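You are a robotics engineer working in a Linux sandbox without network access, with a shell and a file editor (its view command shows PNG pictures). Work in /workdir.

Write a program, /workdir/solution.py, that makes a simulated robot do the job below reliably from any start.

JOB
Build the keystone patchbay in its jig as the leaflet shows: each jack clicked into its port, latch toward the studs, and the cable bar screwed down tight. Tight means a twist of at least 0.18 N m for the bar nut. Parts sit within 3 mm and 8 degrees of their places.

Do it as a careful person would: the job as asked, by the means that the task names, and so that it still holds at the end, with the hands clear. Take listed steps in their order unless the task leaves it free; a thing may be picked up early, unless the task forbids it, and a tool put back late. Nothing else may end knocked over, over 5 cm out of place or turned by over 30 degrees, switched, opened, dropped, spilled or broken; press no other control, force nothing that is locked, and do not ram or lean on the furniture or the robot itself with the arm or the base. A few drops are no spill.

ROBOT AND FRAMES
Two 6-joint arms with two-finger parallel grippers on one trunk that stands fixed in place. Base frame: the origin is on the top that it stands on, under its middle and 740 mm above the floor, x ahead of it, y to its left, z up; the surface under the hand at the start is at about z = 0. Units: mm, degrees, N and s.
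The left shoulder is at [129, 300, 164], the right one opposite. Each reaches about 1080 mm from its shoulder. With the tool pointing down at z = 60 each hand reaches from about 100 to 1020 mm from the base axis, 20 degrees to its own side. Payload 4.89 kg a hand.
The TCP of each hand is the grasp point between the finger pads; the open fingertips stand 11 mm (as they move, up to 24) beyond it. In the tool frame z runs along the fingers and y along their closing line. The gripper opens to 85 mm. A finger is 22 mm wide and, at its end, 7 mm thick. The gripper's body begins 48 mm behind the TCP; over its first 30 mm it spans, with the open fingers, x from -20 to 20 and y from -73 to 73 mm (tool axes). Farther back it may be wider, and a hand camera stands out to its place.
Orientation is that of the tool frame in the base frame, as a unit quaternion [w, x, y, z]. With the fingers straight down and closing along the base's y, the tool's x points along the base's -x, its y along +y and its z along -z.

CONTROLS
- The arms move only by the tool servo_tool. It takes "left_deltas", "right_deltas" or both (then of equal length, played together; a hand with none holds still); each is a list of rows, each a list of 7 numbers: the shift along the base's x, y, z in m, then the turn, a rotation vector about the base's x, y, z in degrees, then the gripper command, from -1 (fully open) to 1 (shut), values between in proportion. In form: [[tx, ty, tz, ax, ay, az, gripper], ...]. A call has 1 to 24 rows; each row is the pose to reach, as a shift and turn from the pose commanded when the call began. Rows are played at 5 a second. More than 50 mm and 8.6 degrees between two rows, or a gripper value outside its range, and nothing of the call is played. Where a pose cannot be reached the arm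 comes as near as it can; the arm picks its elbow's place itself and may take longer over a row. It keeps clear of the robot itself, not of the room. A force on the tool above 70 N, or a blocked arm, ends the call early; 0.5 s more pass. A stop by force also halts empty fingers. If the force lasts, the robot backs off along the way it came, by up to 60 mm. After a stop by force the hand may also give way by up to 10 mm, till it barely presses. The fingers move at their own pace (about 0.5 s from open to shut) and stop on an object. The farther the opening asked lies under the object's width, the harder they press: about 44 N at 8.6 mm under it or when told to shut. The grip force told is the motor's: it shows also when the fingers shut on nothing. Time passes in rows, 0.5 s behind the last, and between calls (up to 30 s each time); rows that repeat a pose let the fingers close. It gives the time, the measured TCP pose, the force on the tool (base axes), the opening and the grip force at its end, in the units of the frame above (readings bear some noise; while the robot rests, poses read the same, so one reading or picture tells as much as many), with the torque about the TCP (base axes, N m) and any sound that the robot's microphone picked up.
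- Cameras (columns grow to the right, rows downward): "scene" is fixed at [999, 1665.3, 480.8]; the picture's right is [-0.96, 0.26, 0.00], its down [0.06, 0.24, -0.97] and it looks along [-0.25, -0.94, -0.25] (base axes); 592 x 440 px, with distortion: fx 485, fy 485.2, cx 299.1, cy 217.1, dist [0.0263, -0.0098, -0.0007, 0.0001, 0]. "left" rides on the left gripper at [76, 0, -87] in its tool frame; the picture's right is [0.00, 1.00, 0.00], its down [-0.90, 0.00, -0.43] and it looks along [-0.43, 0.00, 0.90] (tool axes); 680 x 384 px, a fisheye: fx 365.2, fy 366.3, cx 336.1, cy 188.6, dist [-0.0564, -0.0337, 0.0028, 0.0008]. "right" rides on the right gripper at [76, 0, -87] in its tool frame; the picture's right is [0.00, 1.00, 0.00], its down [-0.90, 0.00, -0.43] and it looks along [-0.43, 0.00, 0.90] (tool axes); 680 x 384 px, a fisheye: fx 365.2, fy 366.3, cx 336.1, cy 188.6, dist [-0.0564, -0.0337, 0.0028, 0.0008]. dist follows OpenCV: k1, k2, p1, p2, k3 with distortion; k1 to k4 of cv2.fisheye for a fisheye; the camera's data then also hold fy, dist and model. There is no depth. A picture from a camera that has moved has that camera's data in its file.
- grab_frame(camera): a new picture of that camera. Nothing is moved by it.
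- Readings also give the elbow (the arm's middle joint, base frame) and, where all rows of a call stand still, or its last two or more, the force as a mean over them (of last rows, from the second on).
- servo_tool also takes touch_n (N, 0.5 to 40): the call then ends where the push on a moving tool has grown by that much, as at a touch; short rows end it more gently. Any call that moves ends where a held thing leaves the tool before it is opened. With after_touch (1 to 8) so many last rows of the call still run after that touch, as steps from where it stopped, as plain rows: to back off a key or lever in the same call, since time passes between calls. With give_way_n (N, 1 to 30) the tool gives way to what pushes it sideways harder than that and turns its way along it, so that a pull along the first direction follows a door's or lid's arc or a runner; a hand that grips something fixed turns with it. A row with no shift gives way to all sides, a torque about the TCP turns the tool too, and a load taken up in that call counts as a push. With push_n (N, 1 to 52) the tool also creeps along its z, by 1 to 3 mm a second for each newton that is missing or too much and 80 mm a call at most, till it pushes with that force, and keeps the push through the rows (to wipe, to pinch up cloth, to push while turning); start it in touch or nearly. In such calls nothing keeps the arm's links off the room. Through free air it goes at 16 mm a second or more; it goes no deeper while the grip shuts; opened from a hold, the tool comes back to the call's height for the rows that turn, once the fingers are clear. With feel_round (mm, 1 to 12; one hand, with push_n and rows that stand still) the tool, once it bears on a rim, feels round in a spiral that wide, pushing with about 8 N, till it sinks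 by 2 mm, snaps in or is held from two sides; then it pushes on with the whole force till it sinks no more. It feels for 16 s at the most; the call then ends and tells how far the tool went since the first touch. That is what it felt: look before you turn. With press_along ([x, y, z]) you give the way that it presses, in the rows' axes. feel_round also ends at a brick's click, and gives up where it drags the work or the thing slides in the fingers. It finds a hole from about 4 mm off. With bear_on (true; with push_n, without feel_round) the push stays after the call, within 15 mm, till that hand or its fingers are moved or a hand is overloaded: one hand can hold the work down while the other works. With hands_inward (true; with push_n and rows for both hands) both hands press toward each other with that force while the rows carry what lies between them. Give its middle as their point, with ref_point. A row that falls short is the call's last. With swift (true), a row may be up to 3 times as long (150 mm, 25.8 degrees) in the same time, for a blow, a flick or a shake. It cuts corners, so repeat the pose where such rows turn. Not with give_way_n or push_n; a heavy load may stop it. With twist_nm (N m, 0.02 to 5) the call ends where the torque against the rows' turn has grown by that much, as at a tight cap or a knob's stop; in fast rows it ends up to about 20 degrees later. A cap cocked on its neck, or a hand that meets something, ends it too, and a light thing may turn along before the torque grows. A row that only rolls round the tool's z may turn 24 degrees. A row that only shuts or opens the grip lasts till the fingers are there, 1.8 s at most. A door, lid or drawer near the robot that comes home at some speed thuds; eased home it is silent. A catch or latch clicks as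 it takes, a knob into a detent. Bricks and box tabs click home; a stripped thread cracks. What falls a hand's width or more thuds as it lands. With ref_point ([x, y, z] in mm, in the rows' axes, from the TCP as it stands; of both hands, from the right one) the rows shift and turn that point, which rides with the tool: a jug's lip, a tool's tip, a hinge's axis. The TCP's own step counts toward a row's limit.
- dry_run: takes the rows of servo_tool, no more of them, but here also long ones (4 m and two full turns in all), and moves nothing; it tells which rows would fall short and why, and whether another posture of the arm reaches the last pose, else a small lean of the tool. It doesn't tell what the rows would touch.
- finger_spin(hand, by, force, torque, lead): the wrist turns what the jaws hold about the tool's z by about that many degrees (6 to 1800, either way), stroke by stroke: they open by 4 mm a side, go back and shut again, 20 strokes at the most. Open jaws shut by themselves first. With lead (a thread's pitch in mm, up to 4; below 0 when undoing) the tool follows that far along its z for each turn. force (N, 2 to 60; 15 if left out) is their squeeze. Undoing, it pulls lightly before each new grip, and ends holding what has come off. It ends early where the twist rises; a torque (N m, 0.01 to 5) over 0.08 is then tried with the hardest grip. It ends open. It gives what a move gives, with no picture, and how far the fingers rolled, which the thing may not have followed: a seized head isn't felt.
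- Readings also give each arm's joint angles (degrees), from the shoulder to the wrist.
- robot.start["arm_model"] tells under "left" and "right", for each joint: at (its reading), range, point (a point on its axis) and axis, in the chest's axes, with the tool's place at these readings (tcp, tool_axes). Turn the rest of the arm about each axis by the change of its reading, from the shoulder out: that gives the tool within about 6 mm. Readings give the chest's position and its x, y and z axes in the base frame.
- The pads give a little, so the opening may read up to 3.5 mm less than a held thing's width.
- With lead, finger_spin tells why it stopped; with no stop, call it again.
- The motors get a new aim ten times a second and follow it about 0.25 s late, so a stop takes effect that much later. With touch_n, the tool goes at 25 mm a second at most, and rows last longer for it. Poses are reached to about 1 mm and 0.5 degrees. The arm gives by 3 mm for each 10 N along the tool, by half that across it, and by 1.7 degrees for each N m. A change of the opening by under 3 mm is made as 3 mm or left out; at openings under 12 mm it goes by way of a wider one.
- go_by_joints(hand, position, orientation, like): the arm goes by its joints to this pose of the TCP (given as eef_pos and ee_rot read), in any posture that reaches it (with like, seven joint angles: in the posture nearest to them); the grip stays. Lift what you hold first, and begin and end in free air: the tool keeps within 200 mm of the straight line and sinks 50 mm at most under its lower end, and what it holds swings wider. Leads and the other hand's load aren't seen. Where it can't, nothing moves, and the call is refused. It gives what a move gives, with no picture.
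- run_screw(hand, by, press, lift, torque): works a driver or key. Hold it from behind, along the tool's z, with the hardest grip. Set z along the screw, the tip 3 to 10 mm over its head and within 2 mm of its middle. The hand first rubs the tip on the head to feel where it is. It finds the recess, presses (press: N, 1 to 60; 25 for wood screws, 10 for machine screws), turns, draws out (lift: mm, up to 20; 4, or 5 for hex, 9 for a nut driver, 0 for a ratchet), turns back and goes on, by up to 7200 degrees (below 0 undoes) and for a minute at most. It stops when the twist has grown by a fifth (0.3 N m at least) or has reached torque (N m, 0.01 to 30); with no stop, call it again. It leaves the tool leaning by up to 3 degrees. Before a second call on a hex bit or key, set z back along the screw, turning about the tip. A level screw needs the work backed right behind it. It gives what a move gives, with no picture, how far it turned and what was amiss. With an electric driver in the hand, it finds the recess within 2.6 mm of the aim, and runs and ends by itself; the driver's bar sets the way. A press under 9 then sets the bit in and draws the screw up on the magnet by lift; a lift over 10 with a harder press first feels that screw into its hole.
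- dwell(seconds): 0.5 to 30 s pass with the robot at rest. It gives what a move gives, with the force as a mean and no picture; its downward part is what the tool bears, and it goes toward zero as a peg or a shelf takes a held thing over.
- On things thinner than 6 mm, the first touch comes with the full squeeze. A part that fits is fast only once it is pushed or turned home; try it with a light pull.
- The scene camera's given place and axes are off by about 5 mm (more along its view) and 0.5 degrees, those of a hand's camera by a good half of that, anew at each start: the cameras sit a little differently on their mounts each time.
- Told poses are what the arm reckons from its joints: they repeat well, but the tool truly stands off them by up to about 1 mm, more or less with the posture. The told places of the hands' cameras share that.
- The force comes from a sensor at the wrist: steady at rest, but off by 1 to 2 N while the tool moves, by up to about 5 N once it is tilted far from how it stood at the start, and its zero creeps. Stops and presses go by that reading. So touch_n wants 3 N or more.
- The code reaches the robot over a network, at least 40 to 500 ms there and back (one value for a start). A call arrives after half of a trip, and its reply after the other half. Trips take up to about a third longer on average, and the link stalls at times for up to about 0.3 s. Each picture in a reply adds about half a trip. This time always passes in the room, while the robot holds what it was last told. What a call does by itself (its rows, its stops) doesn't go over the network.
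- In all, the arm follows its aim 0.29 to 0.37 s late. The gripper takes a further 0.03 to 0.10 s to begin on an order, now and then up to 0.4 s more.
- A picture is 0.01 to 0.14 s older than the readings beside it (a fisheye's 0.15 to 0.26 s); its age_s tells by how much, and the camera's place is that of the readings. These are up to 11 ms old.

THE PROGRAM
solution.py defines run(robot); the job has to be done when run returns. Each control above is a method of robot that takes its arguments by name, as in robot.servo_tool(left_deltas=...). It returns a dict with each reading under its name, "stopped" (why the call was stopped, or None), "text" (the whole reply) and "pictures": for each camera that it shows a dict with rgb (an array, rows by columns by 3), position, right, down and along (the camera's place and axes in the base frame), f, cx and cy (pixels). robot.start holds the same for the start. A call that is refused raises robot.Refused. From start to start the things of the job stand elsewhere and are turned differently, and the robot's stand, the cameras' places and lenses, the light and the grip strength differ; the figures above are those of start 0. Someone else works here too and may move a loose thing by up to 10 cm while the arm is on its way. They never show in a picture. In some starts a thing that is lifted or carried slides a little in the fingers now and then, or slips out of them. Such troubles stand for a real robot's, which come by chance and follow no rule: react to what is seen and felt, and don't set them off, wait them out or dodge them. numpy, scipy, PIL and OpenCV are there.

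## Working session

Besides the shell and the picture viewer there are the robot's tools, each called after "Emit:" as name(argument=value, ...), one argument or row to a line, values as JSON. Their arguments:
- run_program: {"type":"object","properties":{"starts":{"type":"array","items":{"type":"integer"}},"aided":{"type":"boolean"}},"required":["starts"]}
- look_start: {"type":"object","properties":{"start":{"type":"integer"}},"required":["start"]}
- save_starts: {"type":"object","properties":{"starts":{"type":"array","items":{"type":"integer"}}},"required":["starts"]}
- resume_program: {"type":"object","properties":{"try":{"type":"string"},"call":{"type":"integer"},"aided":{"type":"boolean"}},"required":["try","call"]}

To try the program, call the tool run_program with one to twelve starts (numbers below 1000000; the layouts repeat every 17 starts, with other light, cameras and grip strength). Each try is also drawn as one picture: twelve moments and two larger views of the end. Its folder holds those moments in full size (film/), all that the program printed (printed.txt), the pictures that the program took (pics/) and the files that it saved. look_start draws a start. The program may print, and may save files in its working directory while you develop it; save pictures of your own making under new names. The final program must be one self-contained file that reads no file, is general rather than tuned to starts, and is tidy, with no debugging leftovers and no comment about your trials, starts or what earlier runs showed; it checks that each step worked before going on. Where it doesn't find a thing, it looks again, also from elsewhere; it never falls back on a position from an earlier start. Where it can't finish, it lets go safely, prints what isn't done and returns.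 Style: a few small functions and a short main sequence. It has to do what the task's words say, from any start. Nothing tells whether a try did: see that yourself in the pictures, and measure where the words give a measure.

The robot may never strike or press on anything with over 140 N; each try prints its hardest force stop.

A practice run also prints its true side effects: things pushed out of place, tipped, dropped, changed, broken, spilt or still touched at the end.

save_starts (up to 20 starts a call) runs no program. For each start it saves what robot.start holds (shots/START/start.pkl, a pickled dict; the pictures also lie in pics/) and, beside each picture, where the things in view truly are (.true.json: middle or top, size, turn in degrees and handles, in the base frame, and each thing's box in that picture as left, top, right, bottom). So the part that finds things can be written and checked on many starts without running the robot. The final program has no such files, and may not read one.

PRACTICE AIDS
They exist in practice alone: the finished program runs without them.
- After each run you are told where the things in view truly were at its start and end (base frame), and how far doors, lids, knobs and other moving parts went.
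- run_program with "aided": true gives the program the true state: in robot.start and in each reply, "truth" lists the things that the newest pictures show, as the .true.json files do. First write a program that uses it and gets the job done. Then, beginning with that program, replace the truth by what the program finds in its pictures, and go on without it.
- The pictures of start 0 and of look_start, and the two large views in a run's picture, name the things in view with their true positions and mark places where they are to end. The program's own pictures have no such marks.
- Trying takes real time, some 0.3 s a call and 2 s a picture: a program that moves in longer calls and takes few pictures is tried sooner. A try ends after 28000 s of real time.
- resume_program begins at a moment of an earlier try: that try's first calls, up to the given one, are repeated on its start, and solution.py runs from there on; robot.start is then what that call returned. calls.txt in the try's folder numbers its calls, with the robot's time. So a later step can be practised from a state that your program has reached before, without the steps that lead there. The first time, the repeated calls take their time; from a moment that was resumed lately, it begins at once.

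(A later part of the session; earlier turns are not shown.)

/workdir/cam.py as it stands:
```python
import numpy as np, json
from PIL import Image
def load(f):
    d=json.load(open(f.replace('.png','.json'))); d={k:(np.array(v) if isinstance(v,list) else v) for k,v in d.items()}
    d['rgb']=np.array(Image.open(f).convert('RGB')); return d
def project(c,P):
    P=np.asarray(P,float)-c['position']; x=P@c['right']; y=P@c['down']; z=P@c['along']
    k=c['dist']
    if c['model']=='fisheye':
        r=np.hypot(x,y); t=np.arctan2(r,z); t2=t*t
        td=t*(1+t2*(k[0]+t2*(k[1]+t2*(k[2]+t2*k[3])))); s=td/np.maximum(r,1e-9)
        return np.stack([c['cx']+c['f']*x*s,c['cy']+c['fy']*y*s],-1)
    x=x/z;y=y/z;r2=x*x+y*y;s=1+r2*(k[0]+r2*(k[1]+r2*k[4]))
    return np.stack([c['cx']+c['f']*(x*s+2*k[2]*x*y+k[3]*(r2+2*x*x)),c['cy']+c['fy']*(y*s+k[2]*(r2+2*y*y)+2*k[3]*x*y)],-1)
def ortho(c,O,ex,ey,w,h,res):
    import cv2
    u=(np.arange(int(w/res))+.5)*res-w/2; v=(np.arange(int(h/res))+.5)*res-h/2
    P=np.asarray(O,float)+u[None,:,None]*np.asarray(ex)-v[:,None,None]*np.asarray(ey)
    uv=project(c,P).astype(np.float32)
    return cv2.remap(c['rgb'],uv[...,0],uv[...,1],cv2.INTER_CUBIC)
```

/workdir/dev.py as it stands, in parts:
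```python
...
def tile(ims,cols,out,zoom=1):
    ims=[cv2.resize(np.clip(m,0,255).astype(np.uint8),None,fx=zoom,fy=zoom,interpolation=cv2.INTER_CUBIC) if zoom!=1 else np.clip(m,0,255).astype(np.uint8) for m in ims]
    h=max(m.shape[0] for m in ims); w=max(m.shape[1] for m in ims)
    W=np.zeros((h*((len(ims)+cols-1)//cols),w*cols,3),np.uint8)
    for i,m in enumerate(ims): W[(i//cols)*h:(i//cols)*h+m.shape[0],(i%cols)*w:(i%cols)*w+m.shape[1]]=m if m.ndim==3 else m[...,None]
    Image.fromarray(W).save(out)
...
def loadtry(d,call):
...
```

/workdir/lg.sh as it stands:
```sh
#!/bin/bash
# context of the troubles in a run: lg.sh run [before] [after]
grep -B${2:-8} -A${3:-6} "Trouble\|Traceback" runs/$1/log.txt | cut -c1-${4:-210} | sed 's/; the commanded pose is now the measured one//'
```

```bash
cd /workdir; ./lg.sh 027_start20 7 7; echo ======; ./lg.sh 027_start23 7 7
```

```text
 643   1252  examine yellow True [-76.4 169.9  15.5] flat | bar nut true-est [-0.9  0.4  0.4] tilt 0 est 0
 643   1252  MOVE yellow left [-76.4 169.9  15.5] -> seat lean 0 0 width 26.2 
 651   1271  seen_at [-1.2  0.1  0.   0.  -0.  -0. ] | bar nut true-est [0.3 0.3 0.4] tilt 0 est 180
 653   1275    servo_ {'touch_n': 6} z 35.8 F [0.2, 0.6, -0.1] Tz -0.01 gap 42.0 
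 655   1277  held gap 24.8 | bar nut true-est [-0.1 -0.6  0.4] tilt 0 est 180
 655   1277  seen_at [-0.6  0.3 -0.  -0.   0.   0. ] | bar nut true-est [ 0.5 -0.8  0.4] tilt 0 est 180
 658   1281    servo_ {} z 134.6 F [0.3, -0.7, 0.1] Tz -0.02 gap 0.0 stopped in row 8 (left hand): the held thing left the tool
 660   1284  Trouble with the nut on stud 1: the left arm did not get through: stopped in row 8 (left hand): the held thing left the tool.
 660   1284  LOCATE the nut on stud 1
 666   1292  examine yellow False [-108.3   57.9   15.5] flat | bar nut true-est [-22.6 -35.5   0.4] tilt 180 est 180
 672   1300  spotted [('yellow', 390, -30, 0.96), ('yellow', -65, 65, 0.73)]
 679   1311  examine yellow True [-66.7  67.4  15.5] flat | bar nut true-est [0.3 0.6 0.4] tilt 180 est 0
 679   1311  MOVE yellow left [-66.7  67.4  15.5] -> seat lean 0 0 width 26.2 
 683   1314  seen_at [ 1.9 -2.1 -0.  -0.  -0.   0. ] | bar nut true-est [-1.6  2.8  0.4] tilt 180 est 180
 685   1319    servo_ {'touch_n': 6} z 36.2 F [0.6, 0.5, 0.1] Tz -0.02 gap 42.0 
 687   1321  held gap 25.6 | bar nut true-est [-2.3  2.7  0.5] tilt 180 est 180
 687   1321  seen_at [ 0.7 -1.8 -0.  -0.  -0.  -0. ] | bar nut true-est [-3.   4.5  0.4] tilt 180 est 180
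 691   1326  held gap 25.6 | bar nut true-est [4.6 3.9 0.8] tilt 180 est 180
 691   1326  seen_at [-1.1 -0.4 -0.   0.  -0.  -0. ] | bar nut true-est [5.7 4.3 0.8] tilt 180 est 180
 691   1326  panel [ 1.2 -0.9  0.   0.  -0.   0.8]
 695   1334    servo_ {'touch_n': 4} z 89.5 F [0.8, 0.3, 1.3] Tz -0.01 gap 25.6 touch
 696   1336    servo_ {'twist_nm': 0.2} z 89.3 F [2.2, 0.7, 5.3] Tz -0.01 gap 25.6 
 700   1344  Trouble with the nut on stud 1: the yellow nut is not in the fingers as it should be.
 700   1344  LOCATE the nut on stud 1
 706   1350  examine yellow True [-105.2   41.5   21. ] flat | bar nut true-est [16.2 -7.9 -5.1] tilt 0 est 90
 706   1350  MOVE yellow left [-105.2   41.5   21. ] -> [-90.   72.   21.1] lean 45 15 width 15.2 CRAMPED
 710   1374  seen_at [-0.1 -0.9  0.  -0.   0.  14.1] | bar nut true-est [16.3 -7.  -5.1] tilt 0 est 90
 710   1374  Trouble with the nut on stud 1: the yellow nut is no longer where it was.
 710   1374  LOCATE the nut on stud 1
 716   1382  examine yellow True [-111.2   57.4   15.5] flat | bar nut true-est [ 0.7 -0.8  0.4] tilt 0 est 0
 716   1382  MOVE yellow left [-111.2   57.4   15.5] -> seat lean 0 0 width 26.2 
 720   1388  seen_at [ 0.6 -0.5  0.   0.   0.   0. ] | bar nut true-est [ 0.1 -0.4  0.4] tilt 0 est 180
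 722   1392    servo_ {'touch_n': 6} z 35.5 F [0.8, -0.2, 0.0] Tz -0.02 gap 42.8 
 724   1394  held gap 25.6 | bar nut true-est [ 0.2 -0.4  0.7] tilt 0 est 180
 724   1394  seen_at [ 0.1 -0.4 -0.   0.   0.   0. ] | bar nut true-est [ 0.2 -0.   0.4] tilt 0 est 180
======
 119    230  Done: the blue jack in port 1.
 119    230  LOCATE the blue jack in port 2
 125    237  examine blue True [-82.9 184.9  16.2] flat | panel jack true-est [0.1 1.  0.9] tilt 90 est 90
 125    237  MOVE blue left [-82.9 184.9  16.2] -> [-90.  190.   23.7] lean 30 60 width 24.6 
 130    249  seen_at [-0.3 -0.2  0.  -0.  -0.  -0.2] | panel jack true-est [0.5 1.2 0.9] tilt 90 est 90
 132    254    servo_ {'touch_n': 6} z 36.8 F [-0.4, 0.7, 0.1] Tz 0.0 gap 40.6 
 136    259    servo_ {} z 160.5 F [-0.4, 0.9, 0.1] Tz 0.03 gap 0.0 stopped in row 5 (left hand): the held thing left the tool heard: thud
 138    262  Trouble with the blue jack in port 2: the left arm did not get through: stopped in row 5 (left hand): the held thing left the tool.
 138    262  LOCATE the blue jack in port 2
 144    269  examine blue False [-84.8 186.2  17.8] flat | panel jack true-est [-70.2 -54.5  -0.7] tilt 90 est 86
 150    278  spotted [('white', 0, 130, 0.0), ('yellow', 137, 186, 0.97), ('yellow', 290, 43, 0.97), ('green', 10, -72, 0.96), ('green', 315, 194, 0.96), ('orange', -37, 95, 0.95), ('blue', 3, 172, 0.95), ('red
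 156    286  examine steel True [ 33.3 206.4  25.1] flat | spacer tube true-est [-0.5 -0.3 -0.1] tilt 0 est 0
 156    286  examine blue True [  3.5 174.4  16.1] flat | panel jack true-est [0.4 0.  0.9] tilt 90 est 90
 156    286  MOVE blue left [  3.5 174.4  16.1] -> [45.  72.  16.1] lean 0 0 width 24.6 
 160    304  seen_at [ 0.4  0.1  0.   0.   0.  -0.6] | panel jack true-est [ 0.  -0.1  0.9] tilt 90 est 90
--
 202    384  seen_at [ 0.1 -0.4  0.  -0.   0.  -0.5] | panel jack true-est [-0.1  0.5  0.3] tilt 0 est 0
 204    388    servo_ {'touch_n': 6} z 46.3 F [-0.5, 0.5, 0.6] Tz 0.0 gap 41.3 
 206    390  held gap 25.0 | panel jack true-est [1.  0.5 0.7] tilt 1 est 0
 206    390  seen_at [ 0.3 -0.4 -0.  -0.  -0.  -0.2] | panel jack true-est [0.7 0.9 0.3] tilt 1 est 0
 211    399  held gap 25.0 | panel jack true-est [ 0.6 -0.4  0.5] tilt 1 est 0
 211    399  seen_at [-0.6 -1.3  0.   0.  -0.   0. ] | panel jack true-est [1.1 0.8 0.5] tilt 1 est 0
 217    412    servo_ {'touch_n': 4} z 46.7 F [-0.1, 0.0, 0.9] Tz -0.01 gap 25.0 touch
 219    416  Trouble with the blue jack in port 2: the blue jack has slid in the fingers.
 219    416  LOCATE the blue jack in port 2
 225    422  examine blue True [-91.  -66.7  23.7] flat | panel jack true-est [0.2 0.3 0.3] tilt 0 est 0
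 225    422  MOVE blue left [-91.  -66.7  23.7] -> seat lean 0 0 width 24.6 
 229    430  seen_at [-0.3  0.2  0.   0.  -0.  -0.9] | panel jack true-est [0.6 0.1 0.3] tilt 0 est 0
 231    434    servo_ {'touch_n': 6} z 47.0 F [-0.5, 0.1, 0.3] Tz -0.02 gap 41.3 
 233    436  held gap 25.0 | panel jack true-est [0.5 0.7 0.2] tilt 0 est 0
 233    436  seen_at [ 0.   0.3 -0.   0.   0.   0.6] | panel jack true-est [0.5 0.3 0.3] tilt 0 est 0
--
 592   1114  Done: the red jack in port 6.
 592   1114  LOCATE the white jack in port 5
 599   1126  examine white True [-201.2  213.4   16.2] flat | panel jack true-est [-0.4  0.9  0.9] tilt 90 est 90
 599   1126  MOVE white left [-201.2  213.4   16.2] -> [ 0.  72.  23.7] lean 30 60 width 24.6 
 607   1150  seen_at [-0.6  0.   0.  -0.  -0.  -0.3] | panel jack true-est [0.2 0.9 0.9] tilt 90 est 90
 609   1154    servo_ {'touch_n': 6} z 36.3 F [0.2, 1.5, -0.6] Tz -0.03 gap 41.3 
 613   1160    servo_ {} z 156.9 F [0.0, 0.8, -0.8] Tz -0.02 gap 0.0 stopped in row 4 (left hand): the held thing left the tool
 615   1163  Trouble with the white jack in port 5: the left arm did not get through: stopped in row 4 (left hand): the held thing left the tool.
 615   1163  LOCATE the white jack in port 5
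 621   1170  examine white True [-181.8  174.    16.2] flat | panel jack true-est [-2.7 10.   0.9] tilt 90 est 90
 621   1170  MOVE white left [-181.8  174.    16.2] -> [ 0.  72.  23.7] lean 30 60 width 24.6 
 625   1179  seen_at [ -1.6   1.5  -0.   -0.   -0.  -13. ] | panel jack true-est [-1.2  8.5  0.9] tilt 90 est 90
 625   1179  Trouble with the white jack in port 5: the white jack is no longer where it was.
 625   1179  LOCATE the white jack in port 5
 631   1186  examine white True [-186.6  164.9   16.2] flat | panel jack true-est [0.3 0.2 0.9] tilt 90 est 90
 631   1186  MOVE white left [-186.6  164.9   16.2] -> [ 0.  72.  16.1] lean 0 0 width 24.6 
 635   1205  seen_at [ 0.3 -0.1  0.   0.   0.   0.2] | panel jack true-est [0.  0.4 0.9] tilt 90 est 90
 637   1210    servo_ {'touch_n': 6} z 36.7 F [0.0, 0.3, -1.1] Tz -0.04 gap 40.6 
 644   1227    servo_ {'touch_n': 4} z 36.7 F [-0.3, 0.3, -1.0] Tz -0.02 gap 25.0 touch
 646   1230  LOCATE the white jack in port 5
```

```bash
cd /workdir; grep -c feel_round runs/027_start2?/log.txt; grep -h -B3 feel_round runs/027_start2?/log.txt | grep -v "^--" | cut -c1-130 | head -40; grep -h "seated" runs/027_start2[023]/log.txt | awk '{printf "%s | ", substr($0,24)}'; cat > t8.py <<'E'
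from dev import *
ims=[]
for d,call,n in (('runs/027_start20',683,1),('runs/027_start20',687,1),('runs/027_start20',706,2),('runs/027_start22',449,1),('runs/027_start22',445,1)):
    cell,S=loadtry(d,call); ks=[k for k in sorted(S) if k<=call][-n:]
    for k in ks: ims.append(S[k].rgb)
tile(ims,2,'v/a.png')
E
OMP_NUM_THREADS=1 python3 t8.py
```

```text
runs/027_start20/log.txt:3
runs/027_start21/log.txt:1
runs/027_start22/log.txt:3
runs/027_start23/log.txt:1
 177    344  panel [-0.1 -0.   0.  -0.   0.   0.4]
 180    348    servo_ {'touch_n': 5} z 55.0 F [0.0, 0.4, 1.4] Tz 0.03 gap 24.8 touch
 181    350    servo_ {'touch_n': 22} z 54.0 F [-0.3, 0.1, 0.6] Tz 0.0 gap 24.4 touch
 182    357    servo_ {'push_n': 34, 'feel_round': 3} z 47.0 F [1.1, -0.5, 2.2] Tz 0.01 gap 24.4 stopped in row 6 (left hand): it 
 601   1156  panel [ 0.1 -1.2  0.   0.   0.  -0.2]
 604   1162    servo_ {'touch_n': 7} z 95.9 F [-0.3, 0.4, 1.5] Tz 0.0 gap 13.3 
 605   1163    servo_ {'touch_n': 10} z 95.3 F [0.1, 0.6, -0.1] Tz 0.0 gap 13.3 touch
 606   1172    servo_ {'push_n': 10, 'feel_round': 3} z 57.7 F [-0.6, 2.9, 0.5] Tz 0.01 gap 13.3 stopped in row 6 (right hand): it
 629   1226  seen_at [ 0.  -0.2 -0.  -0.   0.   0. ] | cable bar true-est [ 0.1  0.2 -1.8] tilt 1 est 180
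 629   1226  panel [ 2.2  1.7  0.  -0.   0.   0.1]
 632   1232    servo_ {'touch_n': 7} z 83.9 F [-0.1, 0.5, 0.5] Tz -0.01 gap 17.9 touch
 633   1236    servo_ {'push_n': 10, 'feel_round': 3} z 75.7 F [-0.5, 0.6, 0.0] Tz 0.01 gap 17.9 stopped in row 6 (right hand): it
 109    253  panel [ 0.4 -0.8  0.  -0.   0.   0.2]
 112    260    servo_ {'touch_n': 5} z 55.0 F [-0.1, 0.2, 0.8] Tz -0.01 gap 24.8 touch
 113    262    servo_ {'touch_n': 22} z 53.7 F [-0.2, 0.9, 0.8] Tz -0.01 gap 24.3 touch
 114    278    servo_ {'push_n': 34, 'feel_round': 3} z 41.4 F [0.4, 0.5, 1.4] Tz -0.02 gap 24.3 stopped in row 6 (left hand): it 
 110    207  panel [-1.1  0.7  0.  -0.   0.   0.2]
 113    211    servo_ {'touch_n': 5} z 56.5 F [0.2, 0.0, 0.8] Tz -0.02 gap 24.8 touch
 114    213    servo_ {'touch_n': 22} z 54.3 F [0.1, -0.4, 0.2] Tz -0.02 gap 24.8 touch
 115    231    servo_ {'push_n': 34, 'feel_round': 3} z 51.1 F [2.5, 3.7, 8.2] Tz -0.04 gap 24.8 
 290    561  panel [ 0.1 -0.4  0.  -0.   0.  -0.2]
 293    566    servo_ {'touch_n': 5} z 55.8 F [0.2, 1.1, 0.5] Tz 0.02 gap 24.8 touch
 294    568    servo_ {'touch_n': 22} z 54.4 F [0.7, 1.9, 1.4] Tz 0.02 gap 24.5 touch
 295    576    servo_ {'push_n': 34, 'feel_round': 3} z 41.1 F [0.4, 1.9, 2.3] Tz 0.04 gap 24.5 stopped in row 6 (right hand): it 
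 698   1334  panel [ 0.2 -1.2  0.  -0.   0.  -0.1]
 701   1340    servo_ {'touch_n': 7} z 97.0 F [1.3, 0.0, 0.8] Tz 0.02 gap 13.6 
 702   1341    servo_ {'touch_n': 10} z 96.1 F [1.3, 0.7, 0.5] Tz 0.0 gap 13.6 touch
 703   1350    servo_ {'push_n': 10, 'feel_round': 3} z 58.1 F [0.9, 2.9, 1.5] Tz 0.02 gap 12.9 stopped in row 6 (right hand): it 
 719   1366  panel [ 1.3 -1.3  0.   0.  -0.   0.5]
 722   1371    servo_ {'touch_n': 7} z 96.1 F [-0.2, 0.8, -1.4] Tz -0.02 gap 14.1 
 723   1372    servo_ {'touch_n': 10} z 95.2 F [0.5, 2.2, -1.8] Tz -0.03 gap 13.4 touch
 724   1378    servo_ {'push_n': 10, 'feel_round': 3} z 57.0 F [-0.1, 0.8, -0.2] Tz -0.03 gap 13.4 stopped in row 6 (left hand): i
[-0.3  0.3 -0.7 -0.  -0.  -0. ] 0.84 | [-1.3  1.2  0.3 -0.  -0.  -0. ] 0.75 | [-0.1  0.3 -0.1  0.  -0.  -0. ] 0.66 | [-0.7  0.8  0.1 -0.  -0.  -0. ] 0.58 | [-0.6  0.6 -0.6 -0.  -0.  -0. ] 0.81 | [-0.5  0.5  0.3  0.  -0.  -0. ] 0.77 | [-0.4  0.3 -0.2 -0.  -0.  -0. ] 0.71 | [-1.   1.2  1.  -0.  -0.  -0. ] 0.47 | [ 0.2  0.1  0.2 -0.   0.  -0. ] 0.5 | [ 0.3 -0.4 -0.5  0.   0.   0. ] 0.45 | [-0.6 -1.  -0.4  0.  -0.  -0. ] 0.93 | [-0.5  0.1 -1.3  0.  -0.   0. ] 0.92 | [0.4 0.3 0.2 0.  0.  0. ] 0.97 | [-0.5  0.4  0.  -0.  -0.   0. ] 0.92 | [-0.8  0.9 -0.3 -0.  -0.  -0. ] 0.76 | [-0.7  1.1 -0.  -0.  -0.  -0. ] 0.64 | [-0.4  0.3 -0.6 -0.  -0.   0. ] 0.61 | [-0.6  0.7 -0.3 -0.  -0.  -0. ] 0.77 | [-0.5  0.7 -0.  -0.  -0.   0. ] 0.75 | [-0.6  0.5 -0.8 -0.  -0.  -0. ] 0.78 | [-0.5  0.9  0.3 -0.  -0.  -0. ] 0.57 | [ 0.1  0.   1.  -0.   0.  -0. ] 0.32 | [ 0.2 -0.3  0.   0.   0.   0. ] 0.52 | [-0.1  0.4 -0.4 -0.   0.   0. ] 0.94 | [-0.1  0.1 -1.6  0.  -0.   0. ] 0.96 | [-0.1  0.1 -0.8  0.  -0.   0. ] 1.0 | [-0.4  0.6 -0.2 -0.  -0.   0. ] 0.62 | [-0.3  0.4 -0.4 -0.  -0.  -0. ] 0.64 | [-0.3  0.5 -0.1 -0.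   0.  -0. ] 0.52 | [-0.2  0.2 -0.4 -0.  -0.  -0. ] 0.62 | [-0.2  0.4  0.8  0.  -0.  -0. ] 0.77 | [-0.7  0.9  0.2 -0.  -0.  -0. ] 0.85 | [-0.4  0.5 -0.4 -0.  -0.   0. ] 0.69 | [-0.5  1.1  1.2 -0.  -0.  -0. ] 0.51 | [ 0.4 -0.2  0.1  0.   0.  -0. ] 0.44 | [ 0.4 -0.4  0.6  0.   0.  -0. ] 0.41 | [ 1.2  0.2  0.4 -0.   0.   0. ] 0.89 | [-0.4  0.  -1.3  0.  -0.   0. ] 0.92 | [-0.2  0.1  0.3  0.  -0.   0. ] 0.98 | 
```

View /workdir/v/a.png

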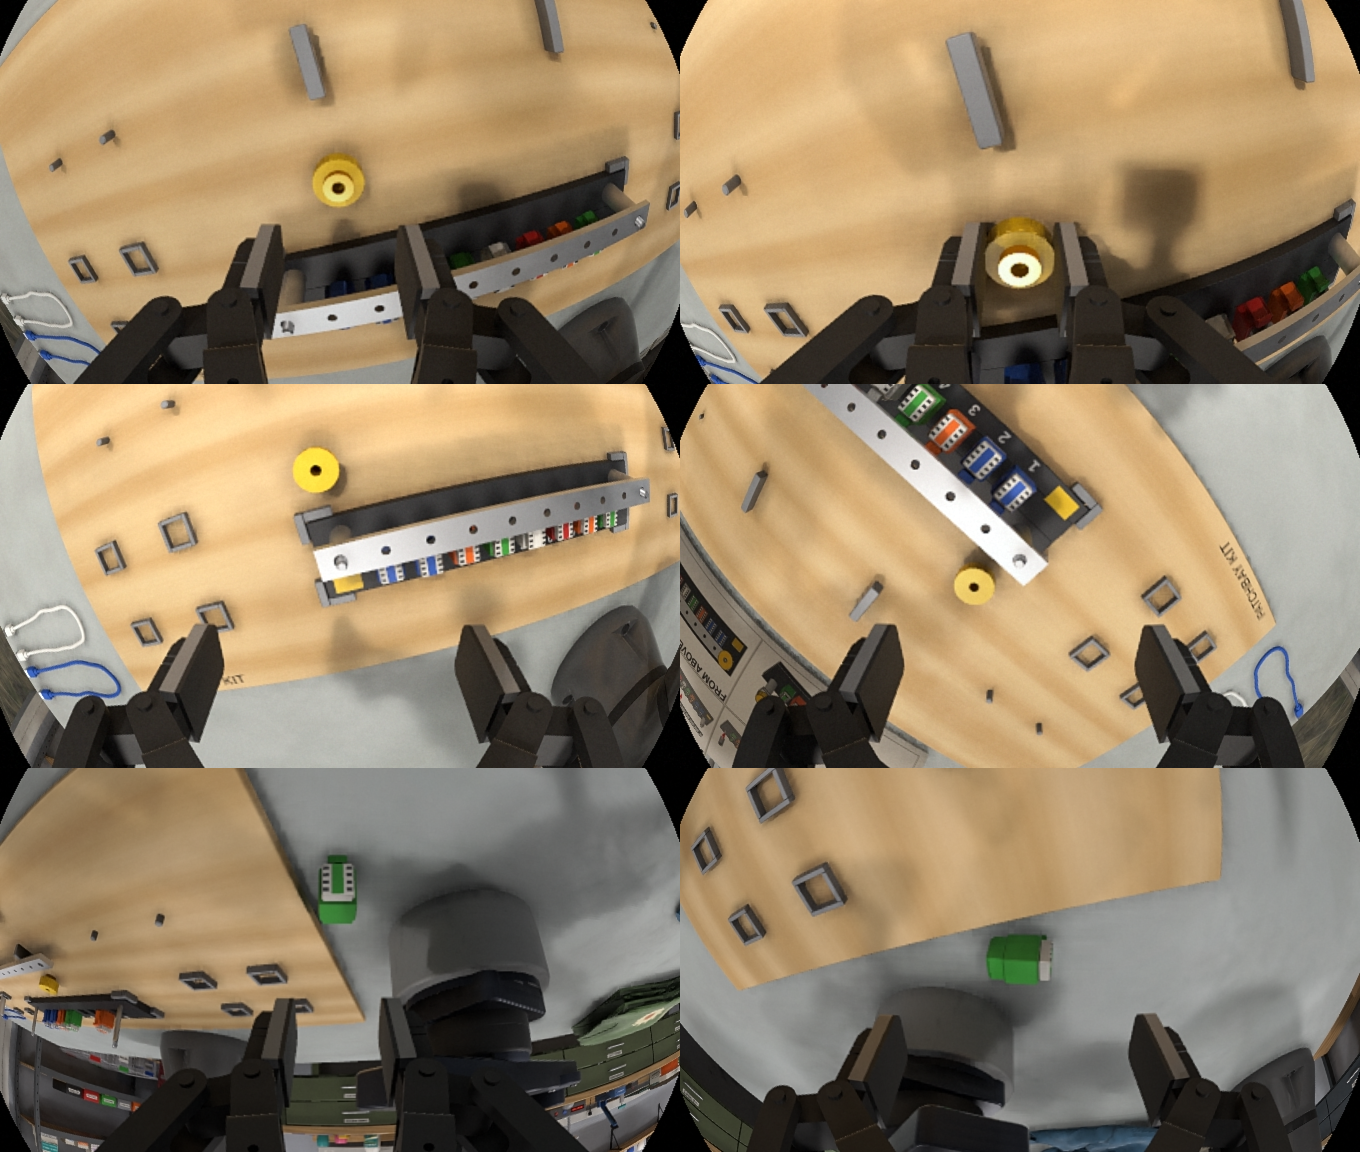

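```bash
cd /workdir; ls; ls src; wc -l src/*; cat build.sh; ls runs | tail -20
```

```text
__pycache__
build.sh
cal.pkl
cal0.pkl
cam.py
cols.pkl
crop1.py
dbg.py
dev.py
ex1.py
ex10.py
ex11.py
ex2.py
ex3.py
ex4.py
ex5.py
ex6.py
ex7.py
ex8.py
ex9.py
ex_common.py
ex_head.py
fit0.pkl
fit0.py
kin0.py
lab.pkl
lay.pkl
lay.py
layouts.txt
lg.sh
mkresume.py
mont.py
o1.py
pics
res.py
res0.pkl
res1.pkl
runs
shots
solution.py
src
src_v1
start0
t1.py
t10.py
t2.py
t3.py
t4.py
t5.py
t50.txt
t51.txt
t5s.py
t6.py
t7.py
t8.py
t9.py
t_cal.py
t_col.py
t_dry.py
t_find.py
t_fk.py
t_h.py
t_jack.py
t_kin.py
t_plan.py
t_prof.py
t_v.py
tp0.txt
tp1.txt
v
a_geometry.py
b_models.py
c_vision.py
d_arm.py
e_cell.py
f_panel.py
g_parts.py
h_plan.py
i_skills.py
j_job.py
   93 src/a_geometry.py
  113 src/b_models.py
  159 src/c_vision.py
  245 src/d_arm.py
  132 src/e_cell.py
   96 src/f_panel.py
  254 src/g_parts.py
  162 src/h_plan.py
  171 src/i_skills.py
   86 src/j_job.py
 1511 total
#!/bin/bash
# usage: build.sh [experiment file]  - concatenates the sources (and an experiment) into solution.py
cd /workdir; cat src/*.py $@ > solution.py; python3 -m py_compile solution.py
019_start28
019_start29
019_start30
019_start31
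020_start17
020_start18
020_start19
021_start17
022_start19
023_start17
024_start17
025_start20
025_start21
025_start22
025_start23
026_start22
027_start20
027_start21
027_start22
027_start23
```

```bash
cd /workdir; cat src/a_*.py src/b_*.py src/c_*.py
```

```text
import collections
import contextlib
import functools
import itertools

import cv2
import numpy as np
from scipy import linalg, ndimage
from scipy.spatial.transform import Rotation

X, Y, Z = np.eye(3)


# ---------------------------------------------------------------- frames

def unit(v):
    return v / np.linalg.norm(v, axis=-1, keepdims=True)


def frame(axes=np.eye(3), origin=(0, 0, 0)):
    pose = np.eye(4)
    pose[:3, :3], pose[:3, 3] = axes, origin
    return pose


def shift(x=0.0, y=0.0, z=0.0):
    return frame(origin=(x, y, z))


def turn(axis, degrees=1.0):
    return frame(cv2.Rodrigues(np.radians(np.asarray(axis, float) * degrees))[0])


def inverse(pose):
    return frame(pose[:3, :3].T, -pose[:3, :3].T @ pose[:3, 3])


def carry(pose, points):
    return np.asarray(points) @ pose[:3, :3].T + pose[:3, 3]


def nudged(pose, step):
    """The pose after a shift (mm) and a turn about its own origin (degrees), both in base axes."""
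    return frame(turn(step[3:])[:3, :3] @ pose[:3, :3], pose[:3, 3] + step[:3])


def step_between(start, goal):
    spin = Rotation.from_matrix(goal[:3, :3] @ start[:3, :3].T).as_rotvec(degrees=True)
    return np.r_[goal[:3, 3] - start[:3, 3], spin]


def apart(a, b):
    """Distance (mm) and angle (degrees) between two poses."""
    step = step_between(a, b)
    return np.linalg.norm(step[:3]), np.linalg.norm(step[3:])


def heading(v):
    return np.degrees(np.arctan2(v[1], v[0]))


# ---------------------------------------------------------------- shapes

BODY, CAP, DARK, OTHER = range(4)


class Piece:
    """A convex solid between two polygons."""

    def __init__(self, bottom, top, paint=OTHER):
        self.corners, self.paint = np.vstack([bottom, top]), paint
        self.middle = self.corners.mean(0)
        self.radius = np.linalg.norm(self.corners - self.middle, axis=1).max()
        normals = np.vstack([np.cross(np.roll(bottom, -1, 0) - bottom, top - bottom),
                             [np.cross(ring[1] - ring[0], ring[2] - ring[0]) for ring in (bottom, top)]])
        anchors = np.vstack([bottom, bottom[0], top[0]])
        self.normals = unit(normals * np.sign((normals * (anchors - self.middle)).sum(1))[:, None])
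        self.offsets = (self.normals * anchors).sum(1)


def oblong(x0, x1, y0, y1, z):
    return np.array([[x0, y0, z], [x1, y0, z], [x1, y1, z], [x0, y1, z]], float)


def box(x0, x1, y0, y1, z0, z1, paint=OTHER):
    return Piece(oblong(x0, x1, y0, y1, z0), oblong(x0, x1, y0, y1, z1), paint)


def drum(radius, z0, z1, paint=OTHER, x=0.0, y=0.0, sides=12):
    angles = np.arange(sides) * 2 * np.pi / sides
    reach = radius * 2 / (1 + np.cos(np.pi / sides))
    ring = np.c_[x + reach * np.cos(angles), y + reach * np.sin(angles), np.zeros(sides)]
    return Piece(ring + z0 * Z, ring + z1 * Z, paint)


# ---------------------------------------------------------------- the hand and the kit

CAMERA_MOUNT = frame([[0, -0.9028, -0.4300], [1, 0, 0], [0, -0.4300, 0.9028]], (76.3, 0, -86.9))
LENS_BLUR = 1.2
MISFIT_SCALE = 14.0
ANY_WAY = [22 * unit(np.array(way)) for way in itertools.product((-1, 0, 1), repeat=2) if any(way)]


def fingertip(gap):
    """How far the fingertips stand beyond the TCP at this opening."""
    return 24.2 - 57 * (1 - np.sqrt(1 - (gap / 114 - 0.096) ** 2))


def finger_shape(gap):
    tip, half = fingertip(gap), gap / 2
    return [box(-11, 11, *sorted(side * np.array([half, half + thick])), tip - 45, tip - back)
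            for side in (-1, 1) for thick, back in ((7, 0), (13, 7))]


class Kind:
    """A kind of part about the middle of its bounding box: how it can rest, be gripped and be turned into itself."""

    def __init__(self, name, shape, rests, grips, depths, safe_rests=1, twins=(np.eye(4),), tilts=ANY_WAY):
        corners = np.vstack([piece.corners for piece in shape])
        self.name, self.rests, self.safe_rests, self.twins, self.tilts = name, rests, safe_rests, twins, tilts
        self.middle, self.half = (corners.max(0) + corners.min(0)) / 2, np.ptp(corners, axis=0) / 2
        self.shape = [Piece(*np.split(piece.corners - self.middle, 2), piece.paint) for piece in shape]
        self.corners = corners - self.middle
        self.grasps = self.grasps_about(grips, depths, [0])
        self.spare_grasps = self.grasps_about([*grips, turn(X, 90)], (3.5, 0, -3), [0, -8, 8])

    def grasps_about(self, grips, depths, offsets):
        """Tool poses in the part's frame, each with a cost: from all round some closing lines, deep and shallow."""
        return [(grip @ turn(Y, angle) @ turn(Z, flip) @ shift(offset, 0, depth - fingertip(self.width(grip))),
                 2 * order + depths[0] - depth + abs(offset)) for order, grip in enumerate(grips)
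                for angle in range(0, 360, 15) for flip in (0, 180) for depth in depths for offset in offsets]

    def width(self, grasp):
        return 2 * np.abs(grasp[:3, 1]) @ self.half

    def balls(self):
        """A row of balls that covers it."""
        radius = np.hypot(*np.sort(self.half)[:2])
        end = np.eye(3)[self.half.argmax()] * (self.half.max() - 0.4 * radius)
        return rod_balls([(-end, end, radius)])

    def lowered(self, pose, level):
        """The pose raised or lowered until the part touches this level."""
        return shift(z=level - carry(pose, self.corners)[:, 2].min()) @ pose

    def resting(self, rest, ground, step):
        """Its poses on a point of the ground, resting in one way and turned in steps of so many degrees."""
        yaws = [0] if self.round(rest) else range(0, 360, step)
        return [self.lowered(shift(*ground) @ turn(Z, yaw) @ rest, ground[2]) for yaw in yaws]

    def tilted(self, pose):
        """Poses that it may take instead of a flat one if it leans on something."""
        return [nudged(pose, np.r_[0, 0, 0, carry(turn(Z, heading(pose[:, 0])), (*tilt, 0))]) for tilt in self.tilts]

    def round(self, pose):
        """Whether it looks the same at any yaw in this pose."""
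        return len(self.twins) > 4 and abs(pose[2, 2]) > 0.7

    def sameness(self, pose):
        """A stiffness against the turn that makes no difference to a round part."""
        axis = np.r_[0, 0, 0, pose[:3, 2]]
        return 1e6 * (len(self.twins) > 4) * np.outer(axis, axis)


def twins(step):
    return [turn(Z, yaw) @ turn(X, flip) for flip in (0, 180) for yaw in range(0, 360, step)]


# A jack's z runs from its nose to its cap, and its y points to the latch.
JACK = Kind("jack", [
    Piece(oblong(-5.7, 5.7, -6.5, 6.5, 0), oblong(-7.2, 7.2, -8.05, 8.05, 1.7), BODY),
    box(-7.2, 7.2, -8.05, 8.05, 1.7, 9.3, BODY), box(-8.1, 8.1, -9.65, 9.65, 9.3, 26.1, BODY),
    box(-4.3, 4.3, 10.2, 13, 10.9, 26.1, BODY), box(-4.3, 4.3, 10.2, 14.9, 26.1, 28.5, BODY),
    box(-6.85, 6.85, -8, 8, 26.1, 31.2, CAP), box(-2.35, 2.35, -7.5, 7.5, 31, 31.3, BODY),
    box(-6, 6, -4.5, 4.5, -0.05, 0.1, DARK),
    *(box(x - 1.35, x + 1.35, y - 0.85, y + 0.85, 31, 31.3) for x in (-5.2, 5.2) for y in (-5.3, -1.8, 1.8, 5.3))],
    rests=[np.eye(4), turn(Y, 90), turn(Y, -90), turn(X, 90), turn(X, -83), turn(X, 180)],
    grips=[shift(z=2.9), shift(0, -2.6, 2.4) @ turn(Z, 90), shift(y=-2.6) @ turn(X, 90)], depths=(3.5, 0.5, -2.5),
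    safe_rests=3)
SPACER = Kind("spacer", [drum(7, 0.1, 33.9, BODY, sides=16), drum(6.9, 0, 34, CAP, sides=16), drum(3.2, -0.1, 34.1, DARK)],
              rests=[np.eye(4), turn(Y, 90)], grips=[np.eye(4)], depths=(0, -4), twins=twins(30))
NUT = Kind("nut", [drum(13, 0, 15, BODY, sides=20), drum(3, -0.1, 15.1, DARK)],
           rests=[np.eye(4), turn(Y, 90)], grips=[np.eye(4)], depths=(3.5, 0), twins=twins(30))
BAR = Kind("bar", [box(-120, 120, -9, 9, 0, 5, CAP), *(drum(3.2, -0.1, 5.1, DARK, x) for x in (-108, 108)),
                   *(drum(2, -0.1, 5.1, DARK, x, sides=8) for x in range(-84, 85, 24))],
           rests=[np.eye(4)], grips=[shift(x) for x in (0, -40, 40)], depths=(6.5, 0.5), twins=twins(180),
           tilts=list(itertools.product(range(-60, 61, 30), range(-12, 13, 3))))

# The panel's frame lies on the table under its middle: x from port 1 to port 8, y toward the studs.
BOARD_TOP, PANEL_TOP, REST_TOP, STUD_TOP = 8.0, 16.2, 20.0, 62.3
PORTS = {number: np.array([24.0 * number - 108, -4.8]) for number in range(1, 9)}
STUDS = [np.array([x, 13.9]) for x in (-108.0, 108.0)]


def panel_shape():
    webs = np.r_[-127, [x + side for x, _ in PORTS.values() for side in (-7.6, 7.6)], 127].reshape(-1, 2)
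    plates = [(-127, 127, -26.9, -13.2), (-127, 127, 3.6, 26.9)] + [(*web, -13.2, 3.6) for web in webs]
    corners = [(*sorted(np.multiply(xs, a)), *sorted(np.multiply(ys, b))) for a in (-1, 1) for b in (-1, 1)
               for xs, ys in (((109.5, 127.9), (27.8, 33.2)), ((127.9, 133.3), (13.7, 33.2)))]
    return ([box(*plate, BOARD_TOP, PANEL_TOP) for plate in plates]
            + [box(*corner, BOARD_TOP, 14.3) for corner in corners]
            + [drum(2.7, PANEL_TOP, STUD_TOP, OTHER, *stud, 6) for stud in STUDS]
            + [box(-121, -102.6, -24.2, -11.7, 15, PANEL_TOP + 0.2)])


PANEL = panel_shape()


# ---------------------------------------------------------------- pictures

class Shot:
    """One picture of a hand camera, with the true camera pose as far as it is known."""

    def __init__(self, picture, arm, rods):
        self.lens, self.arm, self.gap = picture, arm, arm.gap
        self.rgb = picture["rgb"].astype(np.float32)
        axes = np.array([picture["right"], picture["down"], picture["along"]], float).T
        self.told = frame(Rotation.from_matrix(axes).as_matrix(), picture["position"])
        self.tool = self.told @ inverse(CAMERA_MOUNT)
        self.blockers = np.vstack([placed(hand_balls(round(self.gap)), self.tool) + (0, 0, 0, 3), rod_balls(rods)])

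    @property
    def pose(self):
        return self.told @ self.arm.mount_error

    def project(self, points):
        x, y, z = np.moveaxis(carry(inverse(self.pose), points), -1, 0)
        radius = np.maximum(np.hypot(x, y), 1e-9)
        angle = np.minimum(np.arctan2(radius, z), 1.15)
        bent = angle * np.polyval([*self.lens["dist"][::-1], 1], angle ** 2) / radius
        return np.stack([self.lens["cx"] + self.lens["f"] * x * bent,
                         self.lens["cy"] + self.lens["fy"] * y * bent], -1).astype(np.float32)

    def sample(self, points, blur=0.0):
        """The colours at a grid of points, and which of them lie in the picture."""
        pixels = self.project(points)
        size = np.array(self.rgb.shape[1::-1])
        inside = ((pixels > 1) & (pixels < size - 2)).all(-1)
        inside &= np.linalg.norm(pixels - size / 2, axis=-1) < 0.48 * size[0]
        rgb = cv2.GaussianBlur(self.rgb, (0, 0), blur) if blur > 0.3 else self.rgb
        return cv2.remap(rgb, pixels, None, cv2.INTER_LINEAR, borderMode=cv2.BORDER_REPLICATE), inside

    def top_view(self, points):
        """The colours at a grid of points, and which of them are in the picture and not behind the robot."""
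        rgb, inside = self.sample(points)
        toward, radius = self.blockers[:, :3] - self.pose[:3, 3], self.blockers[:, 3]
        tangent = np.sqrt(np.maximum((toward ** 2).sum(1) - radius ** 2, 0))
        hidden = unit(points[::4, ::4] - self.pose[:3, 3]) @ toward[tangent > radius].T > tangent[tangent > radius]
        return rgb, inside & (cv2.resize(hidden.any(-1).astype(np.float32), inside.shape[::-1]) == 0)


def cast(eye, rays, shape, pose):
    """Depth, face number and paint of what each ray hits first on a shape."""
    start, ways = carry(inverse(pose), eye), (pose[:3, :3].T @ rays.T).astype(np.float32)
    depth = np.full(len(rays), np.inf, np.float32)
    face, paint = np.zeros(len(rays), int), np.full(len(rays), OTHER)
    for number, piece in enumerate(shape):
        toward = (piece.middle - start).astype(np.float32)
        least = np.sqrt(toward @ toward - piece.radius ** 2) if toward @ toward > piece.radius ** 2 else -np.inf
        near = np.flatnonzero(toward @ ways > least)
        room = (piece.offsets - piece.normals @ start).astype(np.float32)
        if not len(near) or room.min() >= 0:
            continue
        rate = (piece.normals / (room[:, None] + 1e-9)).astype(np.float32) @ ways[:, near]
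        front = np.flatnonzero(room < 0)
        enter = rate[front].min(0)
        hit = (enter > np.maximum(rate[room >= 0].max(0), 1e-9)) & (enter * depth[near] > 1)
        near = near[hit]
        depth[near], paint[near] = 1 / enter[hit], piece.paint
        face[near] = 32 * number + front[rate[front][:, hit].argmin(0)]
    return depth, face, paint


class Patch:
    """A window of a shot, redrawn as a pinhole picture about a point, to compare shapes with."""

    def __init__(self, shot, centre, size, scale, scene=(), right=None):
        self.eye, self.scale = shot.pose[:3, 3], scale
        along = unit(centre - self.eye)
        down = unit(np.cross(along, shot.pose[:3, 0] if right is None else right))
        self.axes = np.array([np.cross(down, along), down, along]).T
        self.range = np.linalg.norm(centre - self.eye)
        self.focal = scale * self.range
        width, height = (int(side * scale) for side in size)
        self.size = height, width
        rows, columns = np.mgrid[:height, :width]
        self.grid = np.stack([columns - (width - 1) / 2, rows - (height - 1) / 2, 0 * rows + self.focal], -1)
        zoom = self.focal / shot.lens["f"]
        self.rgb, self.inside = shot.sample(self.eye + self.grid @ self.axes.T, 0.6 / zoom)
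        self.blur = np.hypot(LENS_BLUR * zoom, 0.7)
        dither = np.stack([(columns * 0.755 + rows * 0.57) % 1, (columns * 0.57 + rows * 0.755 + 0.5) % 1,
                           0 * rows + 0.5], -1) - 0.5
        self.rays = unit((self.grid + dither).reshape(-1, 3) @ self.axes.T)
        self.depth, self.face = np.full(len(self.rays), 1e4, np.float32), np.zeros(len(self.rays), int)
        for number, (shape, pose) in enumerate([(finger_shape(shot.gap), shot.tool), *scene]):
            depth, face, _ = cast(self.eye, self.rays, shape, pose)
            nearer = depth < self.depth
            self.depth[nearer], self.face[nearer] = depth[nearer], face[nearer] + 4096 * (number + 1)

    def draw(self, shape, pose):
        """Depth (infinite off the shape), face number and paint per pixel, with the scene around it."""
        depth, face, paint = cast(self.eye, self.rays, shape, pose)
        seen = depth < self.depth + 3
        maps = np.where(seen, depth, np.inf), np.where(seen, face + 1, self.face), np.where(seen, paint, OTHER)
        return [m.reshape(self.size) for m in maps]

    def shade(self, face):
        """The picture that fits best if the colour varies smoothly within each face."""
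        _, face = np.unique(face, return_inverse=True)
        face, cell = face.reshape(self.size), max(2.5 * self.scale, 3)
        rows, columns = np.mgrid[:self.size[0], :self.size[1]] / cell + 1
        high, wide = int(rows.max()) + 3, int(columns.max()) + 3
        slot = ((face * high + (rows + 0.5).astype(int)) * wide + (columns + 0.5).astype(int)).ravel()
        rim = cv2.morphologyEx(face.astype(np.float32), cv2.MORPH_GRADIENT, np.ones((3, 3))) > 0
        weight = (np.exp(-5 * cv2.GaussianBlur(rim.astype(np.float32), (0, 0), self.blur)) * self.inside).ravel()

        def gather(values):
            sums = np.bincount(slot, weight * values, (face.max() + 1) * high * wide).reshape(-1, high, wide)
            return ndimage.gaussian_filter(sums, (0, 1.2, 1.2), mode="constant", truncate=3)

        total, fitted = gather(1.0) + 1e-6, np.zeros_like(self.rgb)
        lookup = np.stack([columns, rows + face * high], -1).astype(np.float32)
        for _ in range(2):
            rest = (self.rgb - fitted).reshape(-1, 3)
            atlas = np.stack([gather(channel) / total for channel in rest.T], -1).reshape(-1, wide, 3)
            sharp = cv2.remap(atlas.astype(np.float32), lookup, None, cv2.INTER_LINEAR)
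            fitted += cv2.GaussianBlur(sharp, (0, 0), self.blur)
        return fitted

    def compare(self, shape, pose):
        """Misfit of the shape at this pose, with its normal equations for a small step of the pose."""
        depth, face, _ = self.draw(shape, pose)
        fitted = self.shade(face)
        error = self.rgb - fitted
        squared = (error ** 2).sum(-1) / MISFIT_SCALE ** 2
        misfit = np.log1p(squared)[self.inside].sum() / self.scale ** 2
        reach = 2 * int(2 * self.blur) + 1
        depth = cv2.erode(np.minimum(depth, 1e4), np.ones((reach, reach)))
        used = (depth < np.minimum(self.depth.reshape(self.size) + 8, 1e4)) & self.inside
        local = unit(self.grid[used]) * depth[used, None]
        d_row, d_column = (g[used] * self.focal / local[:, 2:] for g in np.gradient(fitted, axis=(0, 1)))
        d_along = -(d_column * local[:, :1] + d_row * local[:, 1:2]) / local[:, 2:]
        by_shift = -np.stack([d_column, d_row, d_along], -1) @ self.axes.T
        lever = local @ self.axes.T + self.eye - pose[:3, 3]
        slope = np.concatenate([by_shift, np.radians(np.cross(lever[:, None], by_shift))], -1).reshape(-1, 6)
        weighted = slope.T * np.repeat(1 / (1 + squared[used] / 4), 3) / (MISFIT_SCALE * self.scale) ** 2
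        return misfit, weighted @ slope, weighted @ error[used].ravel()


def holding(give, axes=np.eye(3)):
    """The stiffness that lets a pose give by about so many mm and degrees along and about these axes."""
    both = np.kron(np.eye(2), axes)
    return both @ np.diag(1 / np.square(give)) @ both.T


def refine(shape, start, patches, stiffness, rounds=12):
    """The pose near start at which a shape fits the patches best, and the misfit there."""
    pose = start
    for _ in range(rounds):
        misfit, normal, pull = map(sum, zip(*(patch.compare(shape, pose) for patch in patches)))
        step = 1.3 * np.linalg.solve(normal + stiffness, pull - stiffness @ step_between(start, pose))
        pose = nudged(pose, step)
        if np.abs(step).max() < 0.06:
            break
    return pose, misfit
```

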